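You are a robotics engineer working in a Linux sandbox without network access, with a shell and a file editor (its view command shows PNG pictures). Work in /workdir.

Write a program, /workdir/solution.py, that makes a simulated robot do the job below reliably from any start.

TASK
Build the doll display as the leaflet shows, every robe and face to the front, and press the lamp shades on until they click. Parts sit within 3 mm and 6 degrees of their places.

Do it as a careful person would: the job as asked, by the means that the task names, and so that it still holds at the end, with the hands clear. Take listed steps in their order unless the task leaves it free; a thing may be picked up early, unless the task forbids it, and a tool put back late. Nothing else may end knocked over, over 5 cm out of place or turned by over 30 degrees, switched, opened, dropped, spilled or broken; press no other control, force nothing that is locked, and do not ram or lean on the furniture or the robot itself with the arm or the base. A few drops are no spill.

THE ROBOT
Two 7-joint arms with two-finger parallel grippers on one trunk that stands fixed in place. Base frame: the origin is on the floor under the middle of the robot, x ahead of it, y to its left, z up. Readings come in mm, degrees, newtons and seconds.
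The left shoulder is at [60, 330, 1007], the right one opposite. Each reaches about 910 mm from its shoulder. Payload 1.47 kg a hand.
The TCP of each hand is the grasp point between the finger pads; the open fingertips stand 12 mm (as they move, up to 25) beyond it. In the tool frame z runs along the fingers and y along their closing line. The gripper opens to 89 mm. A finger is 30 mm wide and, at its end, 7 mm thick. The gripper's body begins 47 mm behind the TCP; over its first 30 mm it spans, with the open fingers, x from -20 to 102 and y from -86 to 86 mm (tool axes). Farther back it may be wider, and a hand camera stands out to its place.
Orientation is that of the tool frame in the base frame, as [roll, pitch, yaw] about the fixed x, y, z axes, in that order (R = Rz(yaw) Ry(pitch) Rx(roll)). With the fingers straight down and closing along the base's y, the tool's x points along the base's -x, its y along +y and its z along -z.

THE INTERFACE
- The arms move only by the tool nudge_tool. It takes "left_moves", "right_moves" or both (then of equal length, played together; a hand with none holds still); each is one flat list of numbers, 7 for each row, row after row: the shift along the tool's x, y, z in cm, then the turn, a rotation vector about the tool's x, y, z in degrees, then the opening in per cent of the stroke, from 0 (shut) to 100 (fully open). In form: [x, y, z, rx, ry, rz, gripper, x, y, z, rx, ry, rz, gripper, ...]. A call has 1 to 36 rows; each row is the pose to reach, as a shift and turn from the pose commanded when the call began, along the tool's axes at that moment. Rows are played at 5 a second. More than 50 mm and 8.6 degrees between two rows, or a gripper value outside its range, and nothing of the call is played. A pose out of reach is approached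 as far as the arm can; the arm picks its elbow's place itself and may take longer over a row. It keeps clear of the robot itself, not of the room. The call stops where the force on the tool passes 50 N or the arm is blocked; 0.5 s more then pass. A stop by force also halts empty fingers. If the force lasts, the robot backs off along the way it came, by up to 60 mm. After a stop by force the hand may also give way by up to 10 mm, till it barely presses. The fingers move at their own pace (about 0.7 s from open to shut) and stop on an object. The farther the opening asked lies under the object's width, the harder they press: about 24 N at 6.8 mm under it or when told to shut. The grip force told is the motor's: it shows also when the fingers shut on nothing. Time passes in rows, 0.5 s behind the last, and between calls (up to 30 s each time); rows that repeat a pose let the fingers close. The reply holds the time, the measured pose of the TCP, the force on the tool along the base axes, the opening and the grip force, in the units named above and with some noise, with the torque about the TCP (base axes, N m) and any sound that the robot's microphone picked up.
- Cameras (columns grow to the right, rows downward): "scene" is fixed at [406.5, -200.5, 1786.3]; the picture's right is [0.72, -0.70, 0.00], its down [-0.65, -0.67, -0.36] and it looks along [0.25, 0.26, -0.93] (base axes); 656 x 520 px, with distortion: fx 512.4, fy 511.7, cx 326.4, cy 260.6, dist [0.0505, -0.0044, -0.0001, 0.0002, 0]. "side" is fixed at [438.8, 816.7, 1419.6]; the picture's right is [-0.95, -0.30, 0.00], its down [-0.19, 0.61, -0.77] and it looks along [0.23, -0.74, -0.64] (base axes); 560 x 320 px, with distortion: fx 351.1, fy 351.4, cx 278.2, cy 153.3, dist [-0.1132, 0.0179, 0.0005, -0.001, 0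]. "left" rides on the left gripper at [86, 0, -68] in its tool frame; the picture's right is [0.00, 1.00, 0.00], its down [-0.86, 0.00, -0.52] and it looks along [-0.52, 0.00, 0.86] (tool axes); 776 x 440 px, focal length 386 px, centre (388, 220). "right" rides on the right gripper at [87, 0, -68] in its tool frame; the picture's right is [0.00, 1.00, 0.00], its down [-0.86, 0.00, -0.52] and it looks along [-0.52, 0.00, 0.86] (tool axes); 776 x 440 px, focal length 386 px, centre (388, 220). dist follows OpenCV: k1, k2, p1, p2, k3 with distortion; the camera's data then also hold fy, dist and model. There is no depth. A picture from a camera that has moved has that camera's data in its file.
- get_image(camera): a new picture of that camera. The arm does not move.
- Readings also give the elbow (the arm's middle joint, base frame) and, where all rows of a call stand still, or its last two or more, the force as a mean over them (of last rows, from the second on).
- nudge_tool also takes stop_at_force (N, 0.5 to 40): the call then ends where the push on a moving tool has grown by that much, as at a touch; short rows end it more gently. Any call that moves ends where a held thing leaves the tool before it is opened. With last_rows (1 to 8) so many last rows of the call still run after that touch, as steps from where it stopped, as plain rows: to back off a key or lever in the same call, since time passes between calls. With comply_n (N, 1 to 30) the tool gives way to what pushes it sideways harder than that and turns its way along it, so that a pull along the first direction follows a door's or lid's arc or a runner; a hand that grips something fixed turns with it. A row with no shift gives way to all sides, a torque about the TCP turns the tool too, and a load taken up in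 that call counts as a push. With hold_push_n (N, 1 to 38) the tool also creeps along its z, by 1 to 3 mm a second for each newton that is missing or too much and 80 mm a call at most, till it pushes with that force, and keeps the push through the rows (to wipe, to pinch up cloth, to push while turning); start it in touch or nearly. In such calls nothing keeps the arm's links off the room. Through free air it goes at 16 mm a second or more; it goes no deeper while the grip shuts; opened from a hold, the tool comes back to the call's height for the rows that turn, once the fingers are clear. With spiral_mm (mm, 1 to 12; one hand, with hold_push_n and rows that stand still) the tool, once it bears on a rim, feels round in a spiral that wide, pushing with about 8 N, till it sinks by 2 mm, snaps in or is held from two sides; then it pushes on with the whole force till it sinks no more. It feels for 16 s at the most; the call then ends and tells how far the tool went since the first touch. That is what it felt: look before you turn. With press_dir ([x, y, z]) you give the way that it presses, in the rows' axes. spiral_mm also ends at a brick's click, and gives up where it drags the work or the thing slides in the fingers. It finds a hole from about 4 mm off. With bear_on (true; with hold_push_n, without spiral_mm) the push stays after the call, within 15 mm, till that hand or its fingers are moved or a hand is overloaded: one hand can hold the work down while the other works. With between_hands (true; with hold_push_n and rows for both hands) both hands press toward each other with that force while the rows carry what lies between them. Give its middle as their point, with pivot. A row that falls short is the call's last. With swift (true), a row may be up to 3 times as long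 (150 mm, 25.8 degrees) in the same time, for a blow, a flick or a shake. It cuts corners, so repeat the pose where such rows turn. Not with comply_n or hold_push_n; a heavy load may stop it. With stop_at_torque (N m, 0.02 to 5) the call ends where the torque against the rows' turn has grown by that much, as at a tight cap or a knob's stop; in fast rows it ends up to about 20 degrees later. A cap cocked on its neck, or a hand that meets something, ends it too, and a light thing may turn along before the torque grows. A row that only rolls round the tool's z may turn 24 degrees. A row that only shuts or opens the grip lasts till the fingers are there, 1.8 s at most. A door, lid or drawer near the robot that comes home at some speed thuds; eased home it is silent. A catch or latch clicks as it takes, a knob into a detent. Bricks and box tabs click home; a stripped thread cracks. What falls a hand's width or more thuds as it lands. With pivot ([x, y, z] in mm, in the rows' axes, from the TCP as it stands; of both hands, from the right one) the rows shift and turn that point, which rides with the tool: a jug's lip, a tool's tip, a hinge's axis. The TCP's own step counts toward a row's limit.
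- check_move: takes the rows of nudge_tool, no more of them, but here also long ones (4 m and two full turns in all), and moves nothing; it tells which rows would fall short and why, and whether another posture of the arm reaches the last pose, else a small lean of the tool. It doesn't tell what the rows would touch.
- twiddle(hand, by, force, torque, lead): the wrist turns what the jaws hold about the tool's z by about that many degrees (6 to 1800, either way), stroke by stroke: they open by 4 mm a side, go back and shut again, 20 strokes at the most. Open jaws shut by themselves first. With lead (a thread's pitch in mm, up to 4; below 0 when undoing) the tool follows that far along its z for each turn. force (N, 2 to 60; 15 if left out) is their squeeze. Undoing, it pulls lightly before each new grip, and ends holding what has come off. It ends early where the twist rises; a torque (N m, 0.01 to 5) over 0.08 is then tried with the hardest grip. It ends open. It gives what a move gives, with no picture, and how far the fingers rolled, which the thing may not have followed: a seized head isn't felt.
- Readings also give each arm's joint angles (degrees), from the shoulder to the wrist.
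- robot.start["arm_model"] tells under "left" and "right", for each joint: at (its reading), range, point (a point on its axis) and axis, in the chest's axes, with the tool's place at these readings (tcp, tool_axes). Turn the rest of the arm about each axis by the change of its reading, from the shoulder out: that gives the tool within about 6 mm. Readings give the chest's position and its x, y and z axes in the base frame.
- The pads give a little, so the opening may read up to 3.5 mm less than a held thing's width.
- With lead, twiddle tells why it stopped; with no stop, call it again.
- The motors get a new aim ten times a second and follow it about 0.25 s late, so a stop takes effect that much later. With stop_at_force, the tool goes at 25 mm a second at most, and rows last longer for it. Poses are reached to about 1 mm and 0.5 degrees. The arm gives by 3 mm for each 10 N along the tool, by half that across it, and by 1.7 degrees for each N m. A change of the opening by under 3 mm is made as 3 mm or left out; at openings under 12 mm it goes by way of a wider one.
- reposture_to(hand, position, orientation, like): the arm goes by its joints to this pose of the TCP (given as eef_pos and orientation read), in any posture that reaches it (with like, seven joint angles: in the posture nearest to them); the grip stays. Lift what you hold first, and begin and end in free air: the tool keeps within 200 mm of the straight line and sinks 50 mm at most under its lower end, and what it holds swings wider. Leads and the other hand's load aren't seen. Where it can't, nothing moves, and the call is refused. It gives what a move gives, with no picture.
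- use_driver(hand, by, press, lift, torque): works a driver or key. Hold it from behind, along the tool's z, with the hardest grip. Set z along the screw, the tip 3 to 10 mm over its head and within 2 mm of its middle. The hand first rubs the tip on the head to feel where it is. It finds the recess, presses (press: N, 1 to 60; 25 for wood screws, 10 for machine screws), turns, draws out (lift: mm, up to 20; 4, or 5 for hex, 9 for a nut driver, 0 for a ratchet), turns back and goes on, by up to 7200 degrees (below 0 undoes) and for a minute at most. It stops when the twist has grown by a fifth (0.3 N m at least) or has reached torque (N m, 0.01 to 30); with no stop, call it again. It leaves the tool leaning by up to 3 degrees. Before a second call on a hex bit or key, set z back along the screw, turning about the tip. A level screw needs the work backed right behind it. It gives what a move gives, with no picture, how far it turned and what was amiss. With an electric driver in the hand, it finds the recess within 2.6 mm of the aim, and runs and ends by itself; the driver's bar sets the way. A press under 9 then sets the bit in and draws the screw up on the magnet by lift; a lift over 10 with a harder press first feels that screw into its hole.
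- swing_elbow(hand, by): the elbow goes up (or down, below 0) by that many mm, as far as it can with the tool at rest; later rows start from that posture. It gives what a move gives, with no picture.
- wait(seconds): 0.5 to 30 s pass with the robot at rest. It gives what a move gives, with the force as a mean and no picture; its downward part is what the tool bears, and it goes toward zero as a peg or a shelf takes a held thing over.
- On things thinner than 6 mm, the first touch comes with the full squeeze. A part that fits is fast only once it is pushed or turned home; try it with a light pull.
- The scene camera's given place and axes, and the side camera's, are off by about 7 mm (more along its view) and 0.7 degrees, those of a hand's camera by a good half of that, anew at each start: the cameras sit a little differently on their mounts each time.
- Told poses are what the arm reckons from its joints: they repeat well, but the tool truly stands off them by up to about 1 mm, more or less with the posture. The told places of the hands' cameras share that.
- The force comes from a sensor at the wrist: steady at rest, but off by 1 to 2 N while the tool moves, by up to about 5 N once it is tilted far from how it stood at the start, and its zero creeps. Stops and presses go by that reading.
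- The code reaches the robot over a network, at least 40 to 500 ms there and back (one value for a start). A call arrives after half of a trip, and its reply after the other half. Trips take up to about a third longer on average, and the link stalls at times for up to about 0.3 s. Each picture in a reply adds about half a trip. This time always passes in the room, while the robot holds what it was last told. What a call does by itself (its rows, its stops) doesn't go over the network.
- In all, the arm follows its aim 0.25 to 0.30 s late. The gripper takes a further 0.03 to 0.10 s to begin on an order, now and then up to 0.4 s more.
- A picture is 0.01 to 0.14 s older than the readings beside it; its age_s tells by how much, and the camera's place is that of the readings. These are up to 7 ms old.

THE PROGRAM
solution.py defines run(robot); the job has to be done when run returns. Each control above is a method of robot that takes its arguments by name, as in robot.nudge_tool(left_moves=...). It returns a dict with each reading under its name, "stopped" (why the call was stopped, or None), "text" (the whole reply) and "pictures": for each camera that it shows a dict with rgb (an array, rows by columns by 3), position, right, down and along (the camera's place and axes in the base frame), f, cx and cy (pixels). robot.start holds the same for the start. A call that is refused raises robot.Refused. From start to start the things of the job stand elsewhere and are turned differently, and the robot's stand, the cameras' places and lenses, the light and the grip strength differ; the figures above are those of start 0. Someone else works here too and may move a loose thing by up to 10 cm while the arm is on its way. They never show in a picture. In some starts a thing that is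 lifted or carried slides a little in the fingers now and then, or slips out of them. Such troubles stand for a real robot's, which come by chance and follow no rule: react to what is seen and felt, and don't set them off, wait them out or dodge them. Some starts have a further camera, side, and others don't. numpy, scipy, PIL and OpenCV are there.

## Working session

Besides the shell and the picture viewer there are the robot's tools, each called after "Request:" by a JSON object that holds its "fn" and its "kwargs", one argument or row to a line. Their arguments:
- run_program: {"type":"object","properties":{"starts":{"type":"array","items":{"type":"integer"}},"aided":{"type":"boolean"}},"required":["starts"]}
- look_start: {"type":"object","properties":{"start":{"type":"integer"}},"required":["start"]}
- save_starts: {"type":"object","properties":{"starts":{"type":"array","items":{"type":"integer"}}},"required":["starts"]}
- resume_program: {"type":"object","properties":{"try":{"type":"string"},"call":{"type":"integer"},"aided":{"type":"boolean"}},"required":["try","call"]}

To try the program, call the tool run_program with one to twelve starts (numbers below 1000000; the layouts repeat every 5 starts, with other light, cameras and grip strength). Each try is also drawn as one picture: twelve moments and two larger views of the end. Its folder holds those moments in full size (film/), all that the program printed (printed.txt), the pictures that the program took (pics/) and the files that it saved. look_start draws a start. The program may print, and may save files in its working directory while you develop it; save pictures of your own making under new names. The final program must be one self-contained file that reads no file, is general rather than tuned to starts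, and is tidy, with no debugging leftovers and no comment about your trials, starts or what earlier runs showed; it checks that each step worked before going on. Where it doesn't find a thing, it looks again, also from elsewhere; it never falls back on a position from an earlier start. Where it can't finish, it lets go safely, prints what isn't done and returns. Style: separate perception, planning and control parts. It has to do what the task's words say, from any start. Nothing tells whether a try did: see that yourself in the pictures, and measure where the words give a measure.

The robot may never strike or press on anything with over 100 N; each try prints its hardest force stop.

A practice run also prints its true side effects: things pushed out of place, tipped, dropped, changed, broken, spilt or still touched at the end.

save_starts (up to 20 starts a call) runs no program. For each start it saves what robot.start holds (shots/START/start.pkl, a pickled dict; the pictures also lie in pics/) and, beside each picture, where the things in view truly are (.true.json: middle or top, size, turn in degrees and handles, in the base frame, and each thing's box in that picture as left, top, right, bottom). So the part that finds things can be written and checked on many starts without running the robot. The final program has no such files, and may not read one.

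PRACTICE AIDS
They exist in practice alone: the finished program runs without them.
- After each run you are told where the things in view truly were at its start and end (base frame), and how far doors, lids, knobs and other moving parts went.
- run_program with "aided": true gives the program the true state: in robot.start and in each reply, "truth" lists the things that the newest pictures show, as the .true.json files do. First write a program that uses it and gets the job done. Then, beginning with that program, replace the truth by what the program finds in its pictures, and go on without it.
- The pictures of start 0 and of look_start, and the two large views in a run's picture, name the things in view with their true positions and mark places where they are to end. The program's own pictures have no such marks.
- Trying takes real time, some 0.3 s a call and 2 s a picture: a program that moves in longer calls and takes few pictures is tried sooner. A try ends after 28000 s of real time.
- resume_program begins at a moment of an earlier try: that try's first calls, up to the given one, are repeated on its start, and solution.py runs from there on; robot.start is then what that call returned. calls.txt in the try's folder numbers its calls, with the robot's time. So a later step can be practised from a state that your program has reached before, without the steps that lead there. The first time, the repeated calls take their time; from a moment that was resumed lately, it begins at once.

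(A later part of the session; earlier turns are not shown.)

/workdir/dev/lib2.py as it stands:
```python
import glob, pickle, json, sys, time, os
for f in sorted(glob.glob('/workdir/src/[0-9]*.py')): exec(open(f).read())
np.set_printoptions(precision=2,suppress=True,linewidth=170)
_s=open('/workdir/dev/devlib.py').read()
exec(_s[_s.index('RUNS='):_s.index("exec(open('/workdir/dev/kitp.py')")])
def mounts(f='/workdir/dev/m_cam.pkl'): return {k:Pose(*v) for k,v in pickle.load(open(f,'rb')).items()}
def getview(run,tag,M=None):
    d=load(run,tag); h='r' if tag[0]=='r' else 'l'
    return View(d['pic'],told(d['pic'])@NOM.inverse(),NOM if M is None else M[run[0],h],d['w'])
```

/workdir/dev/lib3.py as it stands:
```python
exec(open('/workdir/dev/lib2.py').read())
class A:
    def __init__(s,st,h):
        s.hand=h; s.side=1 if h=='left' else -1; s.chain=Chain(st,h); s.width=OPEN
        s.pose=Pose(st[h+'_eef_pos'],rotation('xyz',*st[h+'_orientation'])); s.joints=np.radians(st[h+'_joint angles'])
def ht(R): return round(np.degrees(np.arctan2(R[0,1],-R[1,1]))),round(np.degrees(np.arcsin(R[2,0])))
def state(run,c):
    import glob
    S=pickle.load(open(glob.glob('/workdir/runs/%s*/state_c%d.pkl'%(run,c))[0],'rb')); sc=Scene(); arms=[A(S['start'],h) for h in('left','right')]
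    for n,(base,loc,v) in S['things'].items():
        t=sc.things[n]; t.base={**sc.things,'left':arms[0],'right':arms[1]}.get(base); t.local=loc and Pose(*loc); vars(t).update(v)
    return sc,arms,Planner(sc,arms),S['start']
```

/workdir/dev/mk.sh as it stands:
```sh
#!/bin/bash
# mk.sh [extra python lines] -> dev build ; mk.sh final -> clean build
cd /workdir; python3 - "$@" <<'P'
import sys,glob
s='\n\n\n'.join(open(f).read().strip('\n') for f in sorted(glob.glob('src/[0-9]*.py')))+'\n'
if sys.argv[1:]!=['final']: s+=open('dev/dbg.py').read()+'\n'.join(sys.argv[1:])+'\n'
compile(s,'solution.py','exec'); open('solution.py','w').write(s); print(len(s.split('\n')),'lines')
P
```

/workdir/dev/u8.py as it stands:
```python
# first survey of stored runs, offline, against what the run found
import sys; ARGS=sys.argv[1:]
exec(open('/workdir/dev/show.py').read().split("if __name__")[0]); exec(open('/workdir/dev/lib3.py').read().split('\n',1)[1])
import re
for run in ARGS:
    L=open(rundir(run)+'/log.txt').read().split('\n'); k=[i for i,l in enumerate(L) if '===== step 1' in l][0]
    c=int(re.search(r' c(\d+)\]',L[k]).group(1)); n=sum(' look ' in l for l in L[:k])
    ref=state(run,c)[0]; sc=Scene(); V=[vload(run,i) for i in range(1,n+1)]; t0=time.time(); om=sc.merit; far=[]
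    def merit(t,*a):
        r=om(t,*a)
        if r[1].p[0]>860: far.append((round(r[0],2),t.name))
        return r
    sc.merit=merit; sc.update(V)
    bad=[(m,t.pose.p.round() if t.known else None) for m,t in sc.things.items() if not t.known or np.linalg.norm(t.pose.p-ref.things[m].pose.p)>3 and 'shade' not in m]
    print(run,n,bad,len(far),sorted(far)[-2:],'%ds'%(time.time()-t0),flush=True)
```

```bash
cd /workdir; cat dev/dbg.py | head -80; export OMP_NUM_THREADS=1; (time timeout 500 python3 dev/u7.py 53 1 1.1 | tail -8) & (time timeout 500 python3 dev/u8.py 047_start97 | tail -30); wait
```

```text
# ======================= dev hooks =======================
import pickle, time, traceback, sys, os
np.set_printoptions(precision=1,suppress=True,linewidth=200)
_LOG=open('log.txt','w',buffering=1); _T0=time.time(); _ST=dict(n=0,t=0,calls=0,truth=None)
def log(*a): print('[%4d %4.0f c%d]'%(time.time()-_T0,_ST['t'],_ST['calls']),*a,file=_LOG)
_print=print
def print(*a,**k):
    _print(*a,**k)
    if 'file' not in k: log('PRINT',*a)
def ht(R): return '(%d,%d)'%(round(np.degrees(np.arctan2(R[0,1],-R[1,1]))),round(np.degrees(np.arcsin(R[2,0]))))
import warnings; warnings.simplefilter('ignore')
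def eul(R): return Rotation.from_matrix(R).as_euler('xyz',degrees=True)
class Spy:
    def __init__(s,r): s.r=r; s.start=r.start; s.Refused=r.Refused
    def __getattr__(s,n):
        def f(**k):
            _ST['calls']+=1
            try: r=getattr(s.r,n)(**k)
            except s.Refused as e: log('REFUSED',n,str(e)[:150]); raise
            _ST['t']=r.get('time',_ST['t'])
            if n=='get_image': _ST['truth']=r.get('truth')
            o={a:b for a,b in k.items() if not a.endswith('moves')}
            if n=='check_move' and 'every row is in reach' not in r['text']: log('   check:',r['text'][:300].replace('\n',' | '))
            if n=='reposture_to' and _ST['b'].scene.held_by(_ST['b'].arms[k['hand']=='right']): log('   SWING WITH LOAD')
            if n=='reposture_to' and VERBOSE: log('   repo',np.array(r[k['hand']+'_eef_pos']),np.array(k['like']).astype(int),np.array(r[k['hand']+'_joint angles']).astype(int))
            if n=='nudge_tool':
                h='left' if 'left_moves' in k else 'right'
                extra=[l.replace('the force on the tool changed by as much as was asked','FORCE').replace('; the commanded pose is now the measured one','') for l in r['text'].split('\n') if not l.startswith(('left_','right_','time','chest','truth')) and 'joints allow' not in l]
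                if 'press_dir' in o: o.pop('press_dir')
                if 'hold_push_n' in o or o.get('stop_at_force',0) not in (0,3,15) or r['stopped'] or VERBOSE: log('   nudge',h[0],len(k[h+'_moves'])//7,o,np.array(r[h+'_eef_pos']),'F',np.array(r[h+'_contact_force']),np.array(r[h+'_joint angles']).astype(int) if VERBOSE else '','w%.1f'%r[h+'_width'],' | '.join(extra)[:330])
                elif any('heard' in l for l in extra): log('   sound',extra)
            return r
        return f
VERBOSE=False
def _wrap(cls,name,after):
    old=getattr(cls,name)
    def new(*a,**k):
        r=old(*a,**k); after(r,*a,**k); return r
    setattr(cls,name,new)
def _looked(v,arm):
    _ST['n']+=1; v.n=_ST['n']; v.picture['n']=v.n
    sc=_ST['b'].scene
    st={n:(t.pose.p,t.pose.R,getattr(t.base,'name',getattr(t.base,'hand',None))) for n,t in sc.things.items() if t.known}
    pickle.dump(dict(pic=v.picture,tool=(v.tool.p,v.tool.R),mount=(arm.mount.p,arm.mount.R),w=v.width,hand=arm.hand,state=st,truth=_ST['truth']),open('v%03d.pkl'%v.n,'wb'))
    log('  look',v.n,arm.hand[0],arm.pose.p,ht(arm.pose.R),'w%.1f'%arm.width,'ag%d'%arm.chain.agility(arm.joints))
_wrap(Arm,'look',_looked)
def _true(thing,pose):
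    T=_ST['truth']
    if isinstance(T,dict): T=T.get('things')
    if not T: return ''
    key={'hatted':'hatted','crowned':'crowned'}.get(thing.name.split()[0],thing.name.split()[-1])
    c=pose(thing.shape.centre); L=[t for t in T if key in t['name']]
    if not L: return ''
    t=min(L,key=lambda t:np.linalg.norm(np.array(t['centre'])-c))
    if np.linalg.norm(np.array(t['centre'])-c)>25: return ''
    return 'TRUE d%s foot %g yaw %g tilt %g'%(np.array(t['centre'][:2])-c[:2],t['foot_top_z'][0],wrap(t['yaw']+90),t['tilt'])
_acc=Scene.accept
def _accept(s,thing,fit,*a):
    before=thing.pose; r=_acc(s,thing,fit,*a); d=before.inverse()@fit.pose
    ns=[v.picture.get('n') for _,v in fit.sights]
    log('  fit',thing.name,'held' if thing.held else '',ns,'OK' if r else 'FAIL','%.2f/%d'%(fit.score,fit.count),'d',fit.pose.p-before.p,eul(d.R),'at',fit.pose.p,eul(fit.pose.R),_true(thing,fit.pose))
    pickle.dump((thing.name,ns,fit.pose.p,fit.pose.R,fit.score),_FITS); _FITS.flush()
    return r
_FITS=open('fits.pkl','wb')
Scene.accept=_accept
_wrap(Scene,'find',lambda r,s,t,v:log('  find',t.name,r,*((t.pose.p,eul(t.pose.R)) if r else ())))
_wrap(Planner,'transfer',lambda r,s,t,*a:(t.held and r and r.base is t.support and not r.sink>1) or log('  plan',t.name,*((r.arm.hand,ht((t.pose@r.grip).R),ht((r.target@r.grip).R),getattr(r.base,'name',None),r.target.p,round(r.target.yaw,1),'grip',r.grip.p,eul(r.grip.R),'PINCH %s'%r.jaws if r.jaws!=t.kind.jaws else '') if r else ['NONE'])))
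_wrap(Builder,'pick',lambda r,s,t,tr:log('  lifted',t.base.force))
_wrap(Builder,'withdraw',lambda r,s,a,t,*x,**k:log('  PLACED',t.name,'seated',t.seated,'turn %.1f'%t.turn))
_wrap(Arm,'set_fingers',lambda r,a,o:log('   fingers',o,'w%.1f'%a.width,a.pose.p,'F',a.force))
_wrap(Builder,'calibrate',lambda r,s,a:(pickle.dump((a.mount.p,a.mount.R),open('mount_%s.pkl'%a.hand,'wb')),log('  mount',a.mount.p,eul(a.mount.R))))
_ins=Builder.insert
def _insert(s,arm,thing,goal,sink):
    log('  insert',thing.name,'goal',goal.p,'sink %.1f'%sink)
    try: return _ins(s,arm,thing,goal,sink)
    finally: log('  inserted, tool-goal',arm.pose.p-goal.p,'F',arm.force)
Builder.insert=_insert
_fp=Builder.advance
53 dais [711  65  -1] [] 18s
047_start97 12 [] 0 [] 56s
real	0m18.860s
user	0m17.651s
sys	0m0.859s

real	0m56.757s
user	0m54.188s
sys	0m2.085s
```

```bash
cd /workdir; rm -rf src_048; cp -r src src_048; sed -n 80,140p dev/dbg.py; dev/mk.sh "LIMIT=6"
```

```text
_fp=Builder.advance
def _advance(s,thing):
    log('=====',thing.name,s.attempts[thing]); _save(s); return _fp(s,thing)
Builder.advance=_advance
_np=Builder.next_part
def _next(s):
    if not ONLY: return _np(s)
    return next((t for t in s.scene.parts if any(o in t.name for o in ONLY) and not t.done and not (t.entered and s.attempts[t]>=9)),None)
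Builder.next_part=_next
_insp=Builder.inspect
def _inspect(s):
    log('===== inspect'); _save(s); return _insp(s)
Builder.inspect=_inspect
ONLY=[]; RESUME=None; LIMIT=2
class Enough(Exception): pass
_rec=Builder.recover
def _recover(s,*a,**k):
    _ST['rec']=_ST.get('rec',0)+1
    if _ST['rec']>LIMIT: raise Enough()
    _save(s); return _rec(s,*a,**k)
Builder.recover=_recover
def _save(b):
    S=dict(things={n:(getattr(t.base,'name',getattr(t.base,'hand',None)),t.local and (t.local.p,t.local.R),{k:v for k,v in vars(t).items() if isinstance(v,(bool,int,np.bool_))}) for n,t in b.scene.things.items()},
           origins={n:(getattr(t.origin[0],'name',None),t.origin[1].p,t.origin[1].R) for n,t in b.scene.things.items() if t.origin},
           jaws=[a.jaws and (a.jaws.shut,a.jaws.open) for a in b.arms],missed={n:t.missed for n,t in b.scene.things.items()},arms=[((a.mount.p,a.mount.R),a.opening) for a in b.arms],start=_ST['start'])
    pickle.dump(S,open('state_c%d.pkl'%_ST['calls'],'wb'))
def _load(spy):
    import glob
    global RESUME
    if isinstance(RESUME,list): RESUME=min(RESUME,key=lambda r:abs(float(open('/workdir/runs/%s/calls.txt'%r[0]).read().split('\n')[r[1]-1].split()[1])-spy.start['time']))
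    S=pickle.load(open(glob.glob('/workdir/runs/%s*/state_c%d.pkl'%RESUME)[0],'rb')); now=spy.start; spy.start=_ST['start']=S['start']
    b=Builder(spy); _ST['calls']=RESUME[1]; now=spy.r.wait(seconds=.5); _ST['calls']+=1
    for a,(m,o) in zip(b.arms,S['arms']):
        a.note(now); a.mount=Pose(*m); a.opening=o; pickle.dump(m,open('mount_%s.pkl'%a.hand,'wb'))
    for n,(base,loc,v) in S['things'].items():
        t=b.scene.things[n]; t.base={**b.scene.things,'left':b.arms[0],'right':b.arms[1]}.get(base); t.local=loc and Pose(*loc); vars(t).update(v)
    for n,(base,p,R) in S.get('origins',{}).items(): b.scene.things[n].origin=b.scene.things.get(base),Pose(p,R)
    for n,m in S.get('missed',{}).items(): b.scene.things[n].missed=m
    for a,j in zip(b.arms,S.get('jaws',[None]*2)): a.jaws=Jaws(*j) if j else (b.scene.held_by(a) or b.scene.parts[0]).kind.jaws
    b.begin=lambda:None
    return b
MAIN=lambda b:b.build()
# practice drops: the fingers are opened on the way
DROP=0; DROPS='.'; _DR=dict(rng=None,done=set(),skip=set())
_gl=Builder.glide
def _glide(s,arm,goal):
    import re
    t=s.scene.held_by(arm)
    if DROP and t and t.name not in _DR['done'] and np.linalg.norm(goal.p[:2]-arm.pose.p[:2])>45:
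        _DR['done'].add(t.name); rng=_DR['rng']=_DR['rng'] or np.random.default_rng(int(1e3*abs(np.sum(_ST['start']['left_eef_pos'])+np.sum(_ST['start']['pictures']['left']['position'])))+SEED)
        route=next(filter(arm.can_follow,s.planner.routes(arm,goal)),None)
        if route and rng.uniform()<DROP and re.search(DROPS,t.name):
            k=1+int(rng.uniform()*(len(route)-1)); rows=arm.rows(route[:k+2])[arm.hand+'_moves']
            if k+2>35: rows=arm.rows(route[:k+2][1::2])[arm.hand+'_moves']
            for j in (1,2,3):
                if len(rows)>=7*j+7: rows[-7*(j-1)-1]=min(100,100*(arm.width+14)/OPEN)
            rows[-1]=min(100,100*(arm.width+14)/OPEN)
            try: arm.note(arm.robot.nudge_tool(**{arm.hand+'_moves':rows}))
            except arm.robot.Refused: return _gl(s,arm,goal)
            log('  DROP',t.name,'at',t.pose.p); arm.move(rest=3); _ST['rec']=-LIMIT*0; raise Trouble('dropped')
    return _gl(s,arm,goal)
2251 lines
```

Request:
{"fn": "run_program", "kwargs": {
  "starts": [102,103,104,105,106,107]
}}

```text
start 102: the program ran to its end; ended at 948 s after 600 calls; force stops 0; side effects: none; picture: runs/048_start102/film.png
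truly, at the start (base frame, mm): black dais middle [735.0, 65.0, 755.0], turned -91.0 degrees; red step middle [598.0, 92.0, 765.0], turned -91.0 degrees; gold screen leaf middle [724.0, 360.0, 823.0], turned -1.0 degrees; gold screen leaf middle [723.0, 315.0, 823.0], turned -1.0 degrees; gold screen leaf middle [723.0, 262.0, 823.0], turned -1.0 degrees; blue doll body middle [816.0, -135.0, 763.0], turned -77.0 degrees; tall-hatted doll head middle [697.0, -220.0, 779.0], turned -95.0 degrees; purple doll body middle [555.0, -256.0, 763.0], turned -88.0 degrees; crowned doll head middle [695.0, -164.0, 773.0], turned -77.0 degrees; pink doll body middle [812.0, -273.0, 760.0], turned -70.0 degrees; bare doll head middle [750.0, -247.0, 771.0], turned -104.0 degrees; yellow doll body middle [560.0, -112.0, 760.0], turned -123.0 degrees; bare doll head middle [747.0, -135.0, 771.0], turned -68.0 degrees; green doll body middle [634.0, -318.0, 760.0], turned -95.0 degrees; bare doll head middle [748.0, -191.0, 771.0], turned -86.0 degrees; black lamp stem middle [538.0, 328.0, 785.0], turned -81.0 degrees
truly, at the end (base frame, mm): black dais middle [735.0, 65.0, 755.0], turned -91.0 degrees; red step middle [761.0, 64.0, 785.0], turned -91.0 degrees; gold screen leaf middle [804.0, 153.0, 823.0], turned -91.0 degrees; gold screen leaf middle [803.0, 64.0, 823.0], turned -91.0 degrees; gold screen leaf middle [801.0, -27.0, 823.0], turned 89.0 degrees; blue doll body middle [762.0, 106.0, 823.0], turned -91.0 degrees; tall-hatted doll head middle [762.0, 106.0, 863.0], turned -93.0 degrees; purple doll body middle [761.0, 22.0, 823.0], turned -91.0 degrees; crowned doll head middle [761.0, 22.0, 856.0], turned -92.0 degrees; pink doll body middle [690.0, 126.0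, 780.0], turned -91.0 degrees; bare doll head middle [688.0, 6.0, 807.0], turned -91.0 degrees; yellow doll body middle [689.0, 66.0, 780.0], turned -90.0 degrees; bare doll head middle [691.0, 126.0, 807.0], turned -89.0 degrees; green doll body middle [688.0, 6.0, 780.0], turned -90.0 degrees; bare doll head middle [689.0, 66.0, 807.0], turned -90.0 degrees; black lamp stem middle [759.0, -46.0, 823.0], turned -54.0 degrees

start 103: the program ran to its end; ended at 955 s after 609 calls; force stops 0; side effects: none; picture: runs/048_start103/film.png
truly, at the start (base frame, mm): black dais middle [726.0, 59.0, 755.0], turned -92.0 degrees; red step middle [590.0, 74.0, 765.0], turned -90.0 degrees; gold screen leaf middle [755.0, 364.0, 823.0], turned -13.0 degrees; gold screen leaf middle [745.0, 320.0, 823.0], turned -13.0 degrees; gold screen leaf middle [734.0, 269.0, 823.0], turned -13.0 degrees; blue doll body middle [837.0, -155.0, 763.0], turned -102.0 degrees; tall-hatted doll head middle [699.0, -238.0, 779.0], turned -97.0 degrees; purple doll body middle [595.0, -248.0, 763.0], turned -92.0 degrees; crowned doll head middle [699.0, -182.0, 773.0], turned -79.0 degrees; pink doll body middle [833.0, -251.0, 760.0], turned -71.0 degrees; bare doll head middle [751.0, -266.0, 771.0], turned -106.0 degrees; yellow doll body middle [564.0, -107.0, 760.0], turned -111.0 degrees; bare doll head middle [751.0, -154.0, 771.0], turned -70.0 degrees; green doll body middle [602.0, -359.0, 760.0], turned -91.0 degrees; bare doll head middle [751.0, -210.0, 771.0], turned -88.0 degrees; black lamp stem middle [548.0, 341.0, 785.0], turned -83.0 degrees
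truly, at the end (base frame, mm): black dais middle [726.0, 59.0, 755.0], turned -92.0 degrees; red step middle [752.0, 57.0, 785.0], turned -92.0 degrees; gold screen leaf middle [797.0, 146.0, 823.0], turned -92.0 degrees; gold screen leaf middle [794.0, 56.0, 823.0], turned -92.0 degrees; gold screen leaf middle [789.0, -34.0, 823.0], turned -92.0 degrees; blue doll body middle [754.0, 100.0, 823.0], turned -92.0 degrees; tall-hatted doll head middle [754.0, 100.0, 863.0], turned -94.0 degrees; purple doll body middle [750.0, 16.0, 823.0], turned -92.0 degrees; crowned doll head middle [750.0, 16.0, 856.0], turned -93.0 degrees; pink doll body middle [682.0, 121.0, 780.0], turned -92.0 degrees; bare doll head middle [677.0, 1.0, 807.0], turned -92.0 degrees; yellow doll body middle [679.0, 61.0, 780.0], turned -93.0 degrees; bare doll head middle [682.0, 120.0, 807.0], turned -90.0 degrees; green doll body middle [677.0, 1.0, 780.0], turned -92.0 degrees; bare doll head middle [679.0, 61.0, 807.0], turned -93.0 degrees; black lamp stem middle [748.0, -53.0, 823.0], turned -66.0 degrees

start 104: the program ran to its end; ended at 1118 s after 667 calls; force stops 0; side effects: none; picture: runs/048_start104/film.png
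truly, at the start (base frame, mm): black dais middle [732.0, 63.0, 755.0], turned -85.0 degrees; red step middle [565.0, 52.0, 765.0], turned -95.0 degrees; gold screen leaf middle [723.0, 369.0, 823.0], turned 1.0 degrees; gold screen leaf middle [724.0, 324.0, 823.0], turned 1.0 degrees; gold screen leaf middle [726.0, 271.0, 823.0], turned 1.0 degrees; blue doll body middle [831.0, -150.0, 763.0], turned -84.0 degrees; tall-hatted doll head middle [694.0, -220.0, 779.0], turned -96.0 degrees; purple doll body middle [601.0, -228.0, 763.0], turned -98.0 degrees; crowned doll head middle [694.0, -164.0, 773.0], turned -78.0 degrees; pink doll body middle [817.0, -225.0, 760.0], turned -68.0 degrees; bare doll head middle [747.0, -248.0, 771.0], turned -105.0 degrees; yellow doll body middle [606.0, -137.0, 760.0], turned -102.0 degrees; bare doll head middle [746.0, -136.0, 771.0], turned -69.0 degrees; green doll body middle [634.0, -334.0, 760.0], turned -74.0 degrees; bare doll head middle [746.0, -192.0, 771.0], turned -87.0 degrees; black lamp stem middle [608.0, 360.0, 785.0], turned -98.0 degrees
truly, at the end (base frame, mm): black dais middle [732.0, 63.0, 755.0], turned -85.0 degrees; red step middle [758.0, 66.0, 785.0], turned 95.0 degrees; gold screen leaf middle [792.0, 159.0, 823.0], turned -85.0 degrees; gold screen leaf middle [800.0, 69.0, 823.0], turned 95.0 degrees; gold screen leaf middle [808.0, -21.0, 823.0], turned 95.0 degrees; blue doll body middle [755.0, 107.0, 823.0], turned -85.0 degrees; tall-hatted doll head middle [755.0, 107.0, 863.0], turned -86.0 degrees; purple doll body middle [762.0, 24.0, 823.0], turned -83.0 degrees; crowned doll head middle [761.0, 25.0, 856.0], turned -85.0 degrees; pink doll body middle [682.0, 119.0,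 780.0], turned -85.0 degrees; bare doll head middle [691.0, 0.0, 807.0], turned -86.0 degrees; yellow doll body middle [686.0, 59.0, 780.0], turned -85.0 degrees; bare doll head middle [682.0, 118.0, 807.0], turned -86.0 degrees; green doll body middle [691.0, -1.0, 780.0], turned -85.0 degrees; bare doll head middle [686.0, 59.0, 807.0], turned -85.0 degrees; black lamp stem middle [749.0, 175.0, 823.0], turned -71.0 degrees

start 105: the program ran to its end; ended at 1106 s after 701 calls; force stops 0; side effects: none; picture: runs/048_start105/film.png
truly, at the start (base frame, mm): black dais middle [715.0, 64.0, 755.0], turned -92.0 degrees; red step middle [560.0, 68.0, 765.0], turned -80.0 degrees; gold screen leaf middle [724.0, 365.0, 823.0], turned -2.0 degrees; gold screen leaf middle [723.0, 320.0, 823.0], turned -2.0 degrees; gold screen leaf middle [722.0, 267.0, 823.0], turned -2.0 degrees; blue doll body middle [823.0, -136.0, 763.0], turned -93.0 degrees; tall-hatted doll head middle [694.0, -215.0, 779.0], turned -94.0 degrees; purple doll body middle [571.0, -243.0, 763.0], turned -109.0 degrees; crowned doll head middle [690.0, -159.0, 773.0], turned -76.0 degrees; pink doll body middle [827.0, -226.0, 760.0], turned -59.0 degrees; bare doll head middle [747.0, -240.0, 771.0], turned -103.0 degrees; yellow doll body middle [557.0, -154.0, 760.0], turned -117.0 degrees; bare doll head middle [741.0, -128.0, 771.0], turned -67.0 degrees; green doll body middle [551.0, -315.0, 760.0], turned -94.0 degrees; bare doll head middle [744.0, -184.0, 771.0], turned -85.0 degrees; black lamp stem middle [594.0, 354.0, 785.0], turned -91.0 degrees
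truly, at the end (base frame, mm): black dais middle [715.0, 64.0, 755.0], turned -92.0 degrees; red step middle [741.0, 63.0, 785.0], turned -93.0 degrees; gold screen leaf middle [724.0, 365.0, 823.0], turned -2.0 degrees; gold screen leaf middle [723.0, 320.0, 823.0], turned -2.0 degrees; gold screen leaf middle [774.0, -24.0, 813.0], turned 87.0 degrees; blue doll body middle [743.0, 105.0, 823.0], turned -92.0 degrees; tall-hatted doll head middle [743.0, 105.0, 863.0], turned -94.0 degrees; purple doll body middle [739.0, 21.0, 823.0], turned -92.0 degrees; crowned doll head middle [738.0, 21.0, 856.0], turned -92.0 degrees; pink doll body middle [827.0, -226.0, 760.0], turned -59.0 degrees; bare doll head middle [747.0, -240.0, 771.0], turned -103.0 degrees; yellow doll body middle [557.0, -154.0, 760.0], turned -117.0 degrees; bare doll head middle [741.0, -128.0, 771.0], turned -67.0 degrees; green doll body middle [551.0, -315.0, 760.0], turned -94.0 degrees; bare doll head middle [744.0, -184.0, 771.0], turned -85.0 degrees; black lamp stem middle [746.0, 173.0, 823.0], turned -65.0 degrees
purple body: the purple body isn't where it was
right leaf: the right leaf isn't where it was
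right leaf: no grip suits it
right leaf: no grip suits it
right leaf: no grip suits it
right leaf: no grip suits it
right leaf: no grip suits it
ENOUGH

start 106: the program ran to its end; ended at 860 s after 603 calls; force stops 0; side effects: none; picture: runs/048_start106/film.png
truly, at the start (base frame, mm): black dais middle [729.0, 48.0, 755.0], turned -88.0 degrees; red step middle [563.0, 41.0, 765.0], turned -97.0 degrees; gold screen leaf middle [702.0, 354.0, 823.0], turned 4.0 degrees; gold screen leaf middle [705.0, 309.0, 823.0], turned 4.0 degrees; gold screen leaf middle [709.0, 256.0, 823.0], turned 4.0 degrees; blue doll body middle [822.0, -155.0, 763.0], turned -72.0 degrees; tall-hatted doll head middle [694.0, -243.0, 779.0], turned -94.0 degrees; purple doll body middle [614.0, -245.0, 763.0], turned -119.0 degrees; crowned doll head middle [691.0, -187.0, 773.0], turned -76.0 degrees; pink doll body middle [814.0, -265.0, 760.0], turned -77.0 degrees; bare doll head middle [748.0, -268.0, 771.0], turned -103.0 degrees; yellow doll body middle [558.0, -162.0, 760.0], turned -117.0 degrees; bare doll head middle [741.0, -156.0, 771.0], turned -67.0 degrees; green doll body middle [624.0, -327.0, 760.0], turned -97.0 degrees; bare doll head middle [745.0, -212.0, 771.0], turned -85.0 degrees; black lamp stem middle [568.0, 281.0, 785.0], turned -109.0 degrees
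truly, at the end (base frame, mm): black dais middle [729.0, 48.0, 755.0], turned -88.0 degrees; red step middle [755.0, 49.0, 785.0], turned 92.0 degrees; gold screen leaf middle [793.0, 141.0, 823.0], turned 92.0 degrees; gold screen leaf middle [797.0, 52.0, 823.0], turned 92.0 degrees; gold screen leaf middle [800.0, -38.0, 823.0], turned 92.0 degrees; blue doll body middle [754.0, 91.0, 823.0], turned -87.0 degrees; tall-hatted doll head middle [754.0, 92.0, 863.0], turned -89.0 degrees; purple doll body middle [757.0, 7.0, 823.0], turned -86.0 degrees; crowned doll head middle [757.0, 8.0, 856.0], turned -87.0 degrees; pink doll body middle [680.0, 107.0, 780.0], turned -87.0 degrees; bare doll head middle [686.0, -13.0, 807.0], turned -87.0 degrees; yellow doll body middle [683.0, 47.0, 780.0], turned -86.0 degrees; bare doll head middle [681.0, 107.0, 807.0], turned -87.0 degrees; green doll body middle [686.0, -13.0, 780.0], turned -86.0 degrees; bare doll head middle [683.0, 47.0, 807.0], turned -86.0 degrees; black lamp stem middle [760.0, -61.0, 823.0], turned -78.0 degrees

start 107: the program ran to its end; ended at 1154 s after 773 calls; force stops 0; side effects: none; picture: runs/048_start107/film.png
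truly, at the start (base frame, mm): black dais middle [735.0, 65.0, 755.0], turned -91.0 degrees; red step middle [598.0, 92.0, 765.0], turned -91.0 degrees; gold screen leaf middle [724.0, 360.0, 823.0], turned -1.0 degrees; gold screen leaf middle [723.0, 315.0, 823.0], turned -1.0 degrees; gold screen leaf middle [723.0, 262.0, 823.0], turned -1.0 degrees; blue doll body middle [816.0, -135.0, 763.0], turned -77.0 degrees; tall-hatted doll head middle [697.0, -220.0, 779.0], turned -95.0 degrees; purple doll body middle [555.0, -256.0, 763.0], turned -88.0 degrees; crowned doll head middle [695.0, -164.0, 773.0], turned -77.0 degrees; pink doll body middle [812.0, -273.0, 760.0], turned -70.0 degrees; bare doll head middle [750.0, -247.0, 771.0], turned -104.0 degrees; yellow doll body middle [560.0, -112.0, 760.0], turned -123.0 degrees; bare doll head middle [747.0, -135.0, 771.0], turned -68.0 degrees; green doll body middle [634.0, -318.0, 760.0], turned -95.0 degrees; bare doll head middle [748.0, -191.0, 771.0], turned -86.0 degrees; black lamp stem middle [538.0, 328.0, 785.0], turned -81.0 degrees
truly, at the end (base frame, mm): black dais middle [735.0, 65.0, 755.0], turned -91.0 degrees; red step middle [761.0, 64.0, 785.0], turned -91.0 degrees; gold screen leaf middle [804.0, 153.0, 823.0], turned -91.0 degrees; gold screen leaf middle [802.0, 63.0, 823.0], turned -91.0 degrees; gold screen leaf middle [801.0, -26.0, 823.0], turned 89.0 degrees; blue doll body middle [762.0, 106.0, 823.0], turned -91.0 degrees; tall-hatted doll head middle [762.0, 106.0, 863.0], turned -94.0 degrees; purple doll body middle [760.0, 22.0, 823.0], turned -91.0 degrees; crowned doll head middle [760.0, 21.0, 856.0], turned -91.0 degrees; pink doll body middle [690.0, 126.0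, 780.0], turned -91.0 degrees; bare doll head middle [688.0, 6.0, 807.0], turned -93.0 degrees; yellow doll body middle [689.0, 66.0, 780.0], turned -90.0 degrees; bare doll head middle [690.0, 126.0, 807.0], turned -92.0 degrees; green doll body middle [687.0, 6.0, 780.0], turned -91.0 degrees; bare doll head middle [689.0, 66.0, 807.0], turned -91.0 degrees; black lamp stem middle [758.0, -46.0, 823.0], turned -55.0 degrees
blue body: the blue body isn't where it was
blue body: the fingers met something
```

```bash
cd /workdir; grep -n "=====" runs/048_start105/log.txt | sed -n 1,40p | cut -c1-80 | tail -14; awk '/===== right leaf 1/,/===== right leaf 3/' runs/048_start105/log.txt | cut -c1-230 | grep -v "fit .* OK" | head -70
```

```text
144:[ 485  301 c198] ===== purple body 2
167:[ 536  369 c223] ===== hatted head 1
190:[ 571  405 c245] ===== crowned head 1
213:[ 603  439 c267] ===== right stem 1
236:[ 644  481 c293] ===== left stem 1
259:[ 686  520 c318] ===== left shade 1
284:[ 743  568 c347] ===== right shade 1
309:[ 802  611 c375] ===== right leaf 1
371:[ 957  755 c475] ===== right leaf 2
381:[ 986  794 c485] ===== right leaf 3
421:[1060  868 c545] ===== right leaf 4
455:[1136  949 c599] ===== right leaf 5
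489:[1202 1026 c649] ===== right leaf 6
523:[1264 1105 c701] ===== right leaf 7
[ 802  611 c375] ===== right leaf 1
[ 802  611 c375]   plan right leaf left (-92,42) (-3,45) dais [779.7 -29.6 746. ] 177.3 grip [ -1.7   0.  152.6] [180. -45. 180.] 
[ 810  621 c382]   look 86 l [721.4 261.4 939.7] (-91,42) w88.7 ag62
[ 813  625 c385]   look 87 l [721.7 260.9 898.5] (-91,42) w88.7 ag66
[ 816  629 c387]    fingers 0 w86.1 [721.7 261.1 899.2] F [ 0.  -0.5  0.6]
[ 819  632 c388]   lifted [ 0.  -0.8  0. ]
[ 820  632 c389]   look 88 l [722.1 268.6 920.6] (-91,45) w86.1 ag63
[ 827  638 c392]   look 89 l [ 741.   -27.3 1050.9] (-3,45) w86.1 ag80
[ 837  646 c396]   look 90 l [781.3 -29.  919.5] (-3,45) w86.1 ag79
[ 847  654 c400]   look 91 l [780.  -30.  920.6] (-2,50) w86.1 ag78
[ 847  654 c400]   insert right leaf goal [780.3 -29.7 901.4] sink 0.0
[ 858  662 c402]    nudge l 26 {'stop_at_force': 6} [781.  -30.  893.8] F [0.9 1.3 4.4]  w86.1 
[ 858  662 c402]   inserted, tool-goal [ 0.7 -0.3 -7.6] F [0.9 1.3 4.4]
[ 862  664 c403]    fingers 88.8 w88.7 [781.  -30.5 894.1] F [ 0.9  0.2 -0.3]
[ 866  666 c405]   look 92 l [780.5 -29.4 924.4] (-2,51) w88.7 ag78
[ 866  666 c405]   fit right leaf  [92] FAIL 0.32/75 d [ 0.4 -0.   0. ] [ 0.  -0.9 -0. ] at [780.6 -29.9 738.4] [  0.2  -0.9 177.6] 
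[ 866  666 c405]   fit right leaf  [92] FAIL 0.32/75 d [ 0.4 -0.   0. ] [ 0.  -0.9 -0. ] at [780.6 -29.9 738.4] [  0.2  -0.9 177.6] 
[ 866  666 c405] PRINT right leaf: the right leaf isn't where it was
[ 868  668 c406]    fingers 88.8 w88.7 [780.5 -29.3 924.2] F [ 0.8  0.1 -0.3]
[ 869  669 c407]    nudge l 2 {'stop_at_force': 8} [780.4 -29.3 924.2] F [ 0.8  0.2 -0.5]  w88.7 
[ 870  671 c408]    fingers 44 w44.4 [ 450.  -399.9 1079.5] F [0.2 0.2 0. ]
[ 870  672 c409]    nudge r 2 {'stop_at_force': 8} [ 450.  -399.9 1079.5] F [0.1 0.3 0. ]  w44.4 
[ 875  677 c414]   look 93 l [ 588.4  435.7 1039. ] (25,31) w88.7 ag94
[ 878  681 c417]   look 94 l [ 703.2  369.2 1021.5] (35,45) w88.7 ag72
[ 882  685 c420]   look 95 l [518.7 295.3 997.1] (15,52) w88.7 ag66
[ 885  688 c423]   look 96 l [ 555.4  194.5 1038.5] (10,31) w88.7 ag101
[ 889  693 c427]   look 97 l [709.7 124.1 995.6] (-40,35) w88.7 ag89
[ 894  700 c432]   look 98 l [644.   77.8 980.8] (30,55) w88.7 ag105
[ 901  707 c437]   look 99 r [ 584.5 -434.5 1044.8] (-25,31) w88.7 ag96
[ 904  711 c440]   look 100 r [ 698.3 -367.5 1026.3] (-35,45) w88.7 ag77
[ 907  715 c443]   look 101 r [ 513.  -294.6 1001.6] (-15,52) w88.7 ag69
[ 910  718 c446]   look 102 r [ 551.7 -194.7 1045. ] (-10,31) w88.7 ag104
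[ 913  723 c450]   look 103 r [ 707.4 -127.8 1001.5] (40,35) w88.7 ag89
[ 918  729 c455]   look 104 r [639.  -75.6 984.5] (-30,55) w88.7 ag105
[ 923  734 c460]   look 105 r [671.2 -30.7 881.7] (0,60) w88.7 ag100
[ 931  744 c467]   look 106 r [ 755.5 -125.2  890.5] (75,55) w88.7 ag85
[ 936  750 c471]   look 107 r [756.9 -30.8 923.2] (0,25) w88.7 ag69
[ 940  755 c475]   look 108 r [733.5 -70.6 911.6] (40,40) w88.7 ag81
[ 952  755 c475]   find right leaf False
[ 957  755 c475] ===== right leaf 2
[ 969  775 c478]   look 109 r [772.3 -28.5 958.7] (-3,45) w88.7 ag93
[ 971  778 c479]    fingers 0 w0.0 [772.2 -28.9 958.2] F [-0.3 -0.2  0. ]
[ 976  786 c480]    nudge r 36 {'stop_at_force': 4} [740.2 -26.4 925.8] F [ 0.  -0.1  0.7]  w0.0 
[ 980  789 c481]    nudge r 21 {'stop_at_force': 4} [740.  -26.1 912.1] F [0.1 0.  1. ]  w0.0 stopped in row 14 (right hand): FORCE; the commanded pose now lies on the row's line, as far along as the tool got
[ 984  793 c483]    fingers 88.8 w88.7 [739.4 -26.5 942.1] F [ 0.2 -0.1  0. ]
[ 986  794 c485]   look 110 r [739.4 -26.8 935.9] (-2,45) w88.7 ag98
[ 986  794 c485]   PLACED right leaf seated False turn -0.4
[ 986  794 c485] ===== right leaf 3
```

```bash
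cd /workdir; awk '/===== right leaf 1/,/PRINT/' runs/048_start105/log.txt | cut -c1-260 | head -50
```

```text
[ 802  611 c375] ===== right leaf 1
[ 802  611 c375]   plan right leaf left (-92,42) (-3,45) dais [779.7 -29.6 746. ] 177.3 grip [ -1.7   0.  152.6] [180. -45. 180.] 
[ 810  621 c382]   look 86 l [721.4 261.4 939.7] (-91,42) w88.7 ag62
[ 810  621 c382]   fit right leaf  [86] OK 0.97/282 d [-0.4 -0.3 -0. ] [-0.   0.1  0. ] at [721.7 270.6 746. ] [-0.  -2.8 88.5] 
[ 813  625 c385]   look 87 l [721.7 260.9 898.5] (-91,42) w88.7 ag66
[ 813  625 c385]   fit right leaf  [87] OK 0.79/407 d [ 0.1 -0.1 -0. ] [ 0.  -0.1  0. ] at [721.8 270.4 746. ] [-0.  -2.9 88.5] 
[ 816  629 c387]    fingers 0 w86.1 [721.7 261.1 899.2] F [ 0.  -0.5  0.6]
[ 819  632 c388]   lifted [ 0.  -0.8  0. ]
[ 820  632 c389]   look 88 l [722.1 268.6 920.6] (-91,45) w86.1 ag63
[ 820  632 c389]   fit right leaf held [88] OK 0.94/427 d [-0.  -0.   0.2] [ 0.  -0.1 -0. ] at [722.  269.9 767.3] [-0.   0.  88.5] 
[ 827  638 c392]   look 89 l [ 741.   -27.3 1050.9] (-3,45) w86.1 ag80
[ 828  638 c392]   fit right leaf held [89] OK 0.87/442 d [ 0.2 -0.1 -0.2] [ 0.   0.1 -0. ] at [739.1 -27.7 897.2] [  0.1  -0.1 177.2] 
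[ 828  638 c392]   fit dais  [89] OK 0.89/134 d [-0.3  0.2 -0. ] [-0.   0.   0.1] at [715.7  63.6 740. ] [-0.   0.  -2.5] 
[ 837  646 c396]   look 90 l [781.3 -29.  919.5] (-3,45) w86.1 ag79
[ 837  646 c396]   fit right leaf held [90] OK 0.95/330 d [-15.2  -5.   -0.1] [ 2.3 -5.8 -0.1] at [764.2 -34.4 765.7] [  2.5  -5.9 177.1] 
[ 838  646 c396]   fit dais  [89, 90] OK 0.75/231 d [-0.4  0.1 -0.7] [-0.   0.   0.1] at [715.4  63.7 739.3] [-0.   0.  -2.5] 
[ 847  654 c400]   look 91 l [780.  -30.  920.6] (-2,50) w86.1 ag78
[ 847  654 c400]   fit right leaf held [91] OK 0.96/330 d [ 0.   0.4 -0.6] [ 0. -0. -0.] at [778.8 -28.6 765.2] [ -0.2  -0.2 177.5] 
[ 847  654 c400]   fit dais  [89, 90, 91] OK 0.71/273 d [-0.   0.1 -0. ] [-0.   0.   0.1] at [715.4  63.8 740. ] [-0.   0.  -2.4] 
[ 847  654 c400]   insert right leaf goal [780.3 -29.7 901.4] sink 0.0
[ 858  662 c402]    nudge l 26 {'stop_at_force': 6} [781.  -30.  893.8] F [0.9 1.3 4.4]  w86.1 
[ 858  662 c402]   inserted, tool-goal [ 0.7 -0.3 -7.6] F [0.9 1.3 4.4]
[ 862  664 c403]    fingers 88.8 w88.7 [781.  -30.5 894.1] F [ 0.9  0.2 -0.3]
[ 866  666 c405]   look 92 l [780.5 -29.4 924.4] (-2,51) w88.7 ag78
[ 866  666 c405]   fit right leaf  [92] FAIL 0.32/75 d [ 0.4 -0.   0. ] [ 0.  -0.9 -0. ] at [780.6 -29.9 738.4] [  0.2  -0.9 177.6] 
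[ 866  666 c405]   fit right leaf  [92] FAIL 0.32/75 d [ 0.4 -0.   0. ] [ 0.  -0.9 -0. ] at [780.6 -29.9 738.4] [  0.2  -0.9 177.6] 
[ 866  666 c405] PRINT right leaf: the right leaf isn't where it was
```

View /workdir/runs/048_start105/film.png

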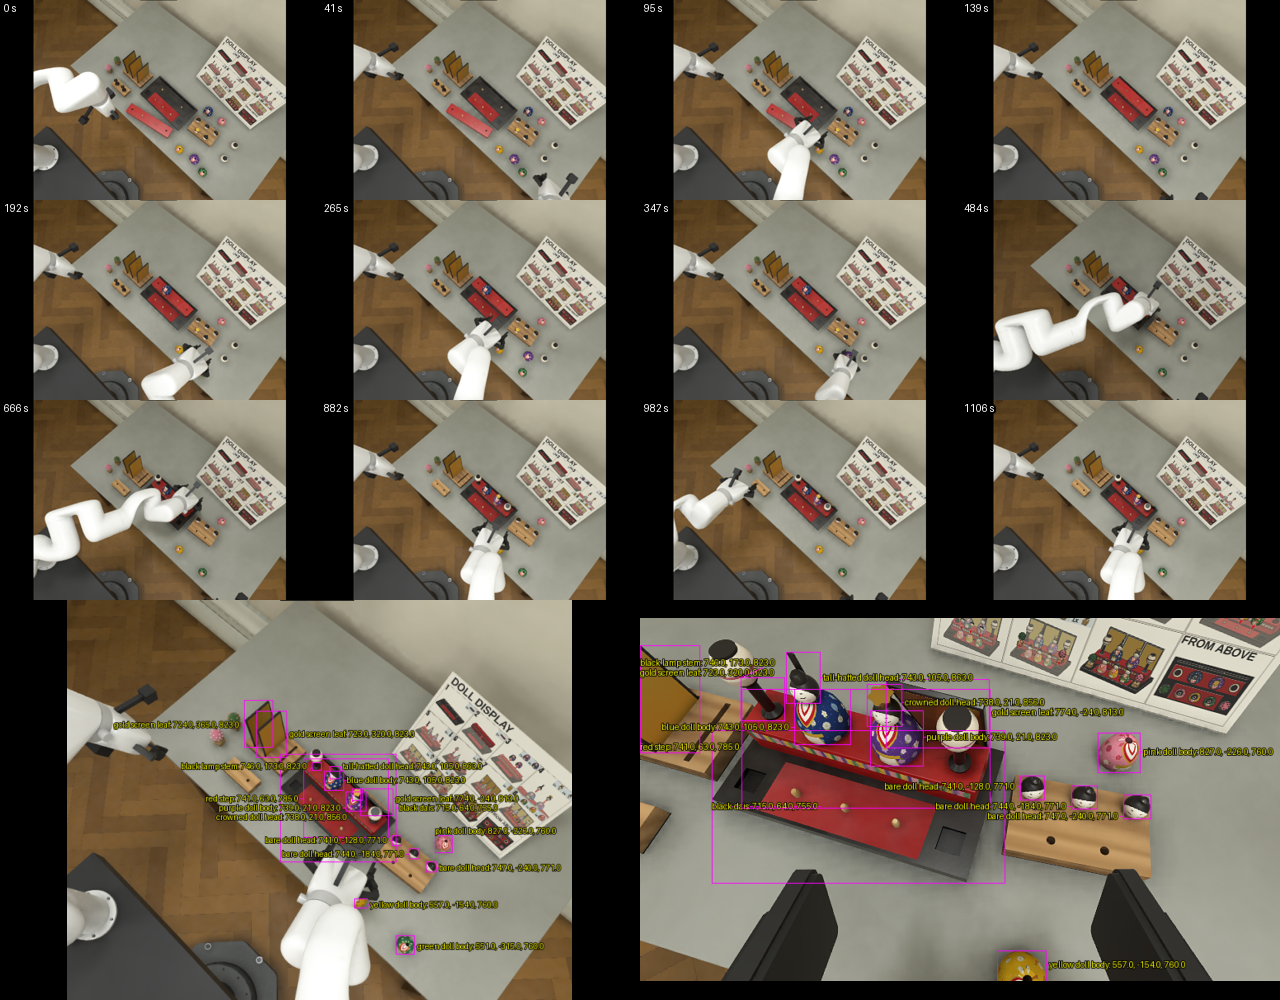

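```bash
cd /workdir; python3 dev/show.py 048_start105 89,90,91,92,105,106,107,110 1 2 2>&1 | tail -2; cat runs/048_start105/*.json 2>/dev/null | head -5; ls runs/048_start105 | grep -v pkl
```

```text
calls.txt
film
film.png
log.txt
pics
printed.txt
solution.py
```

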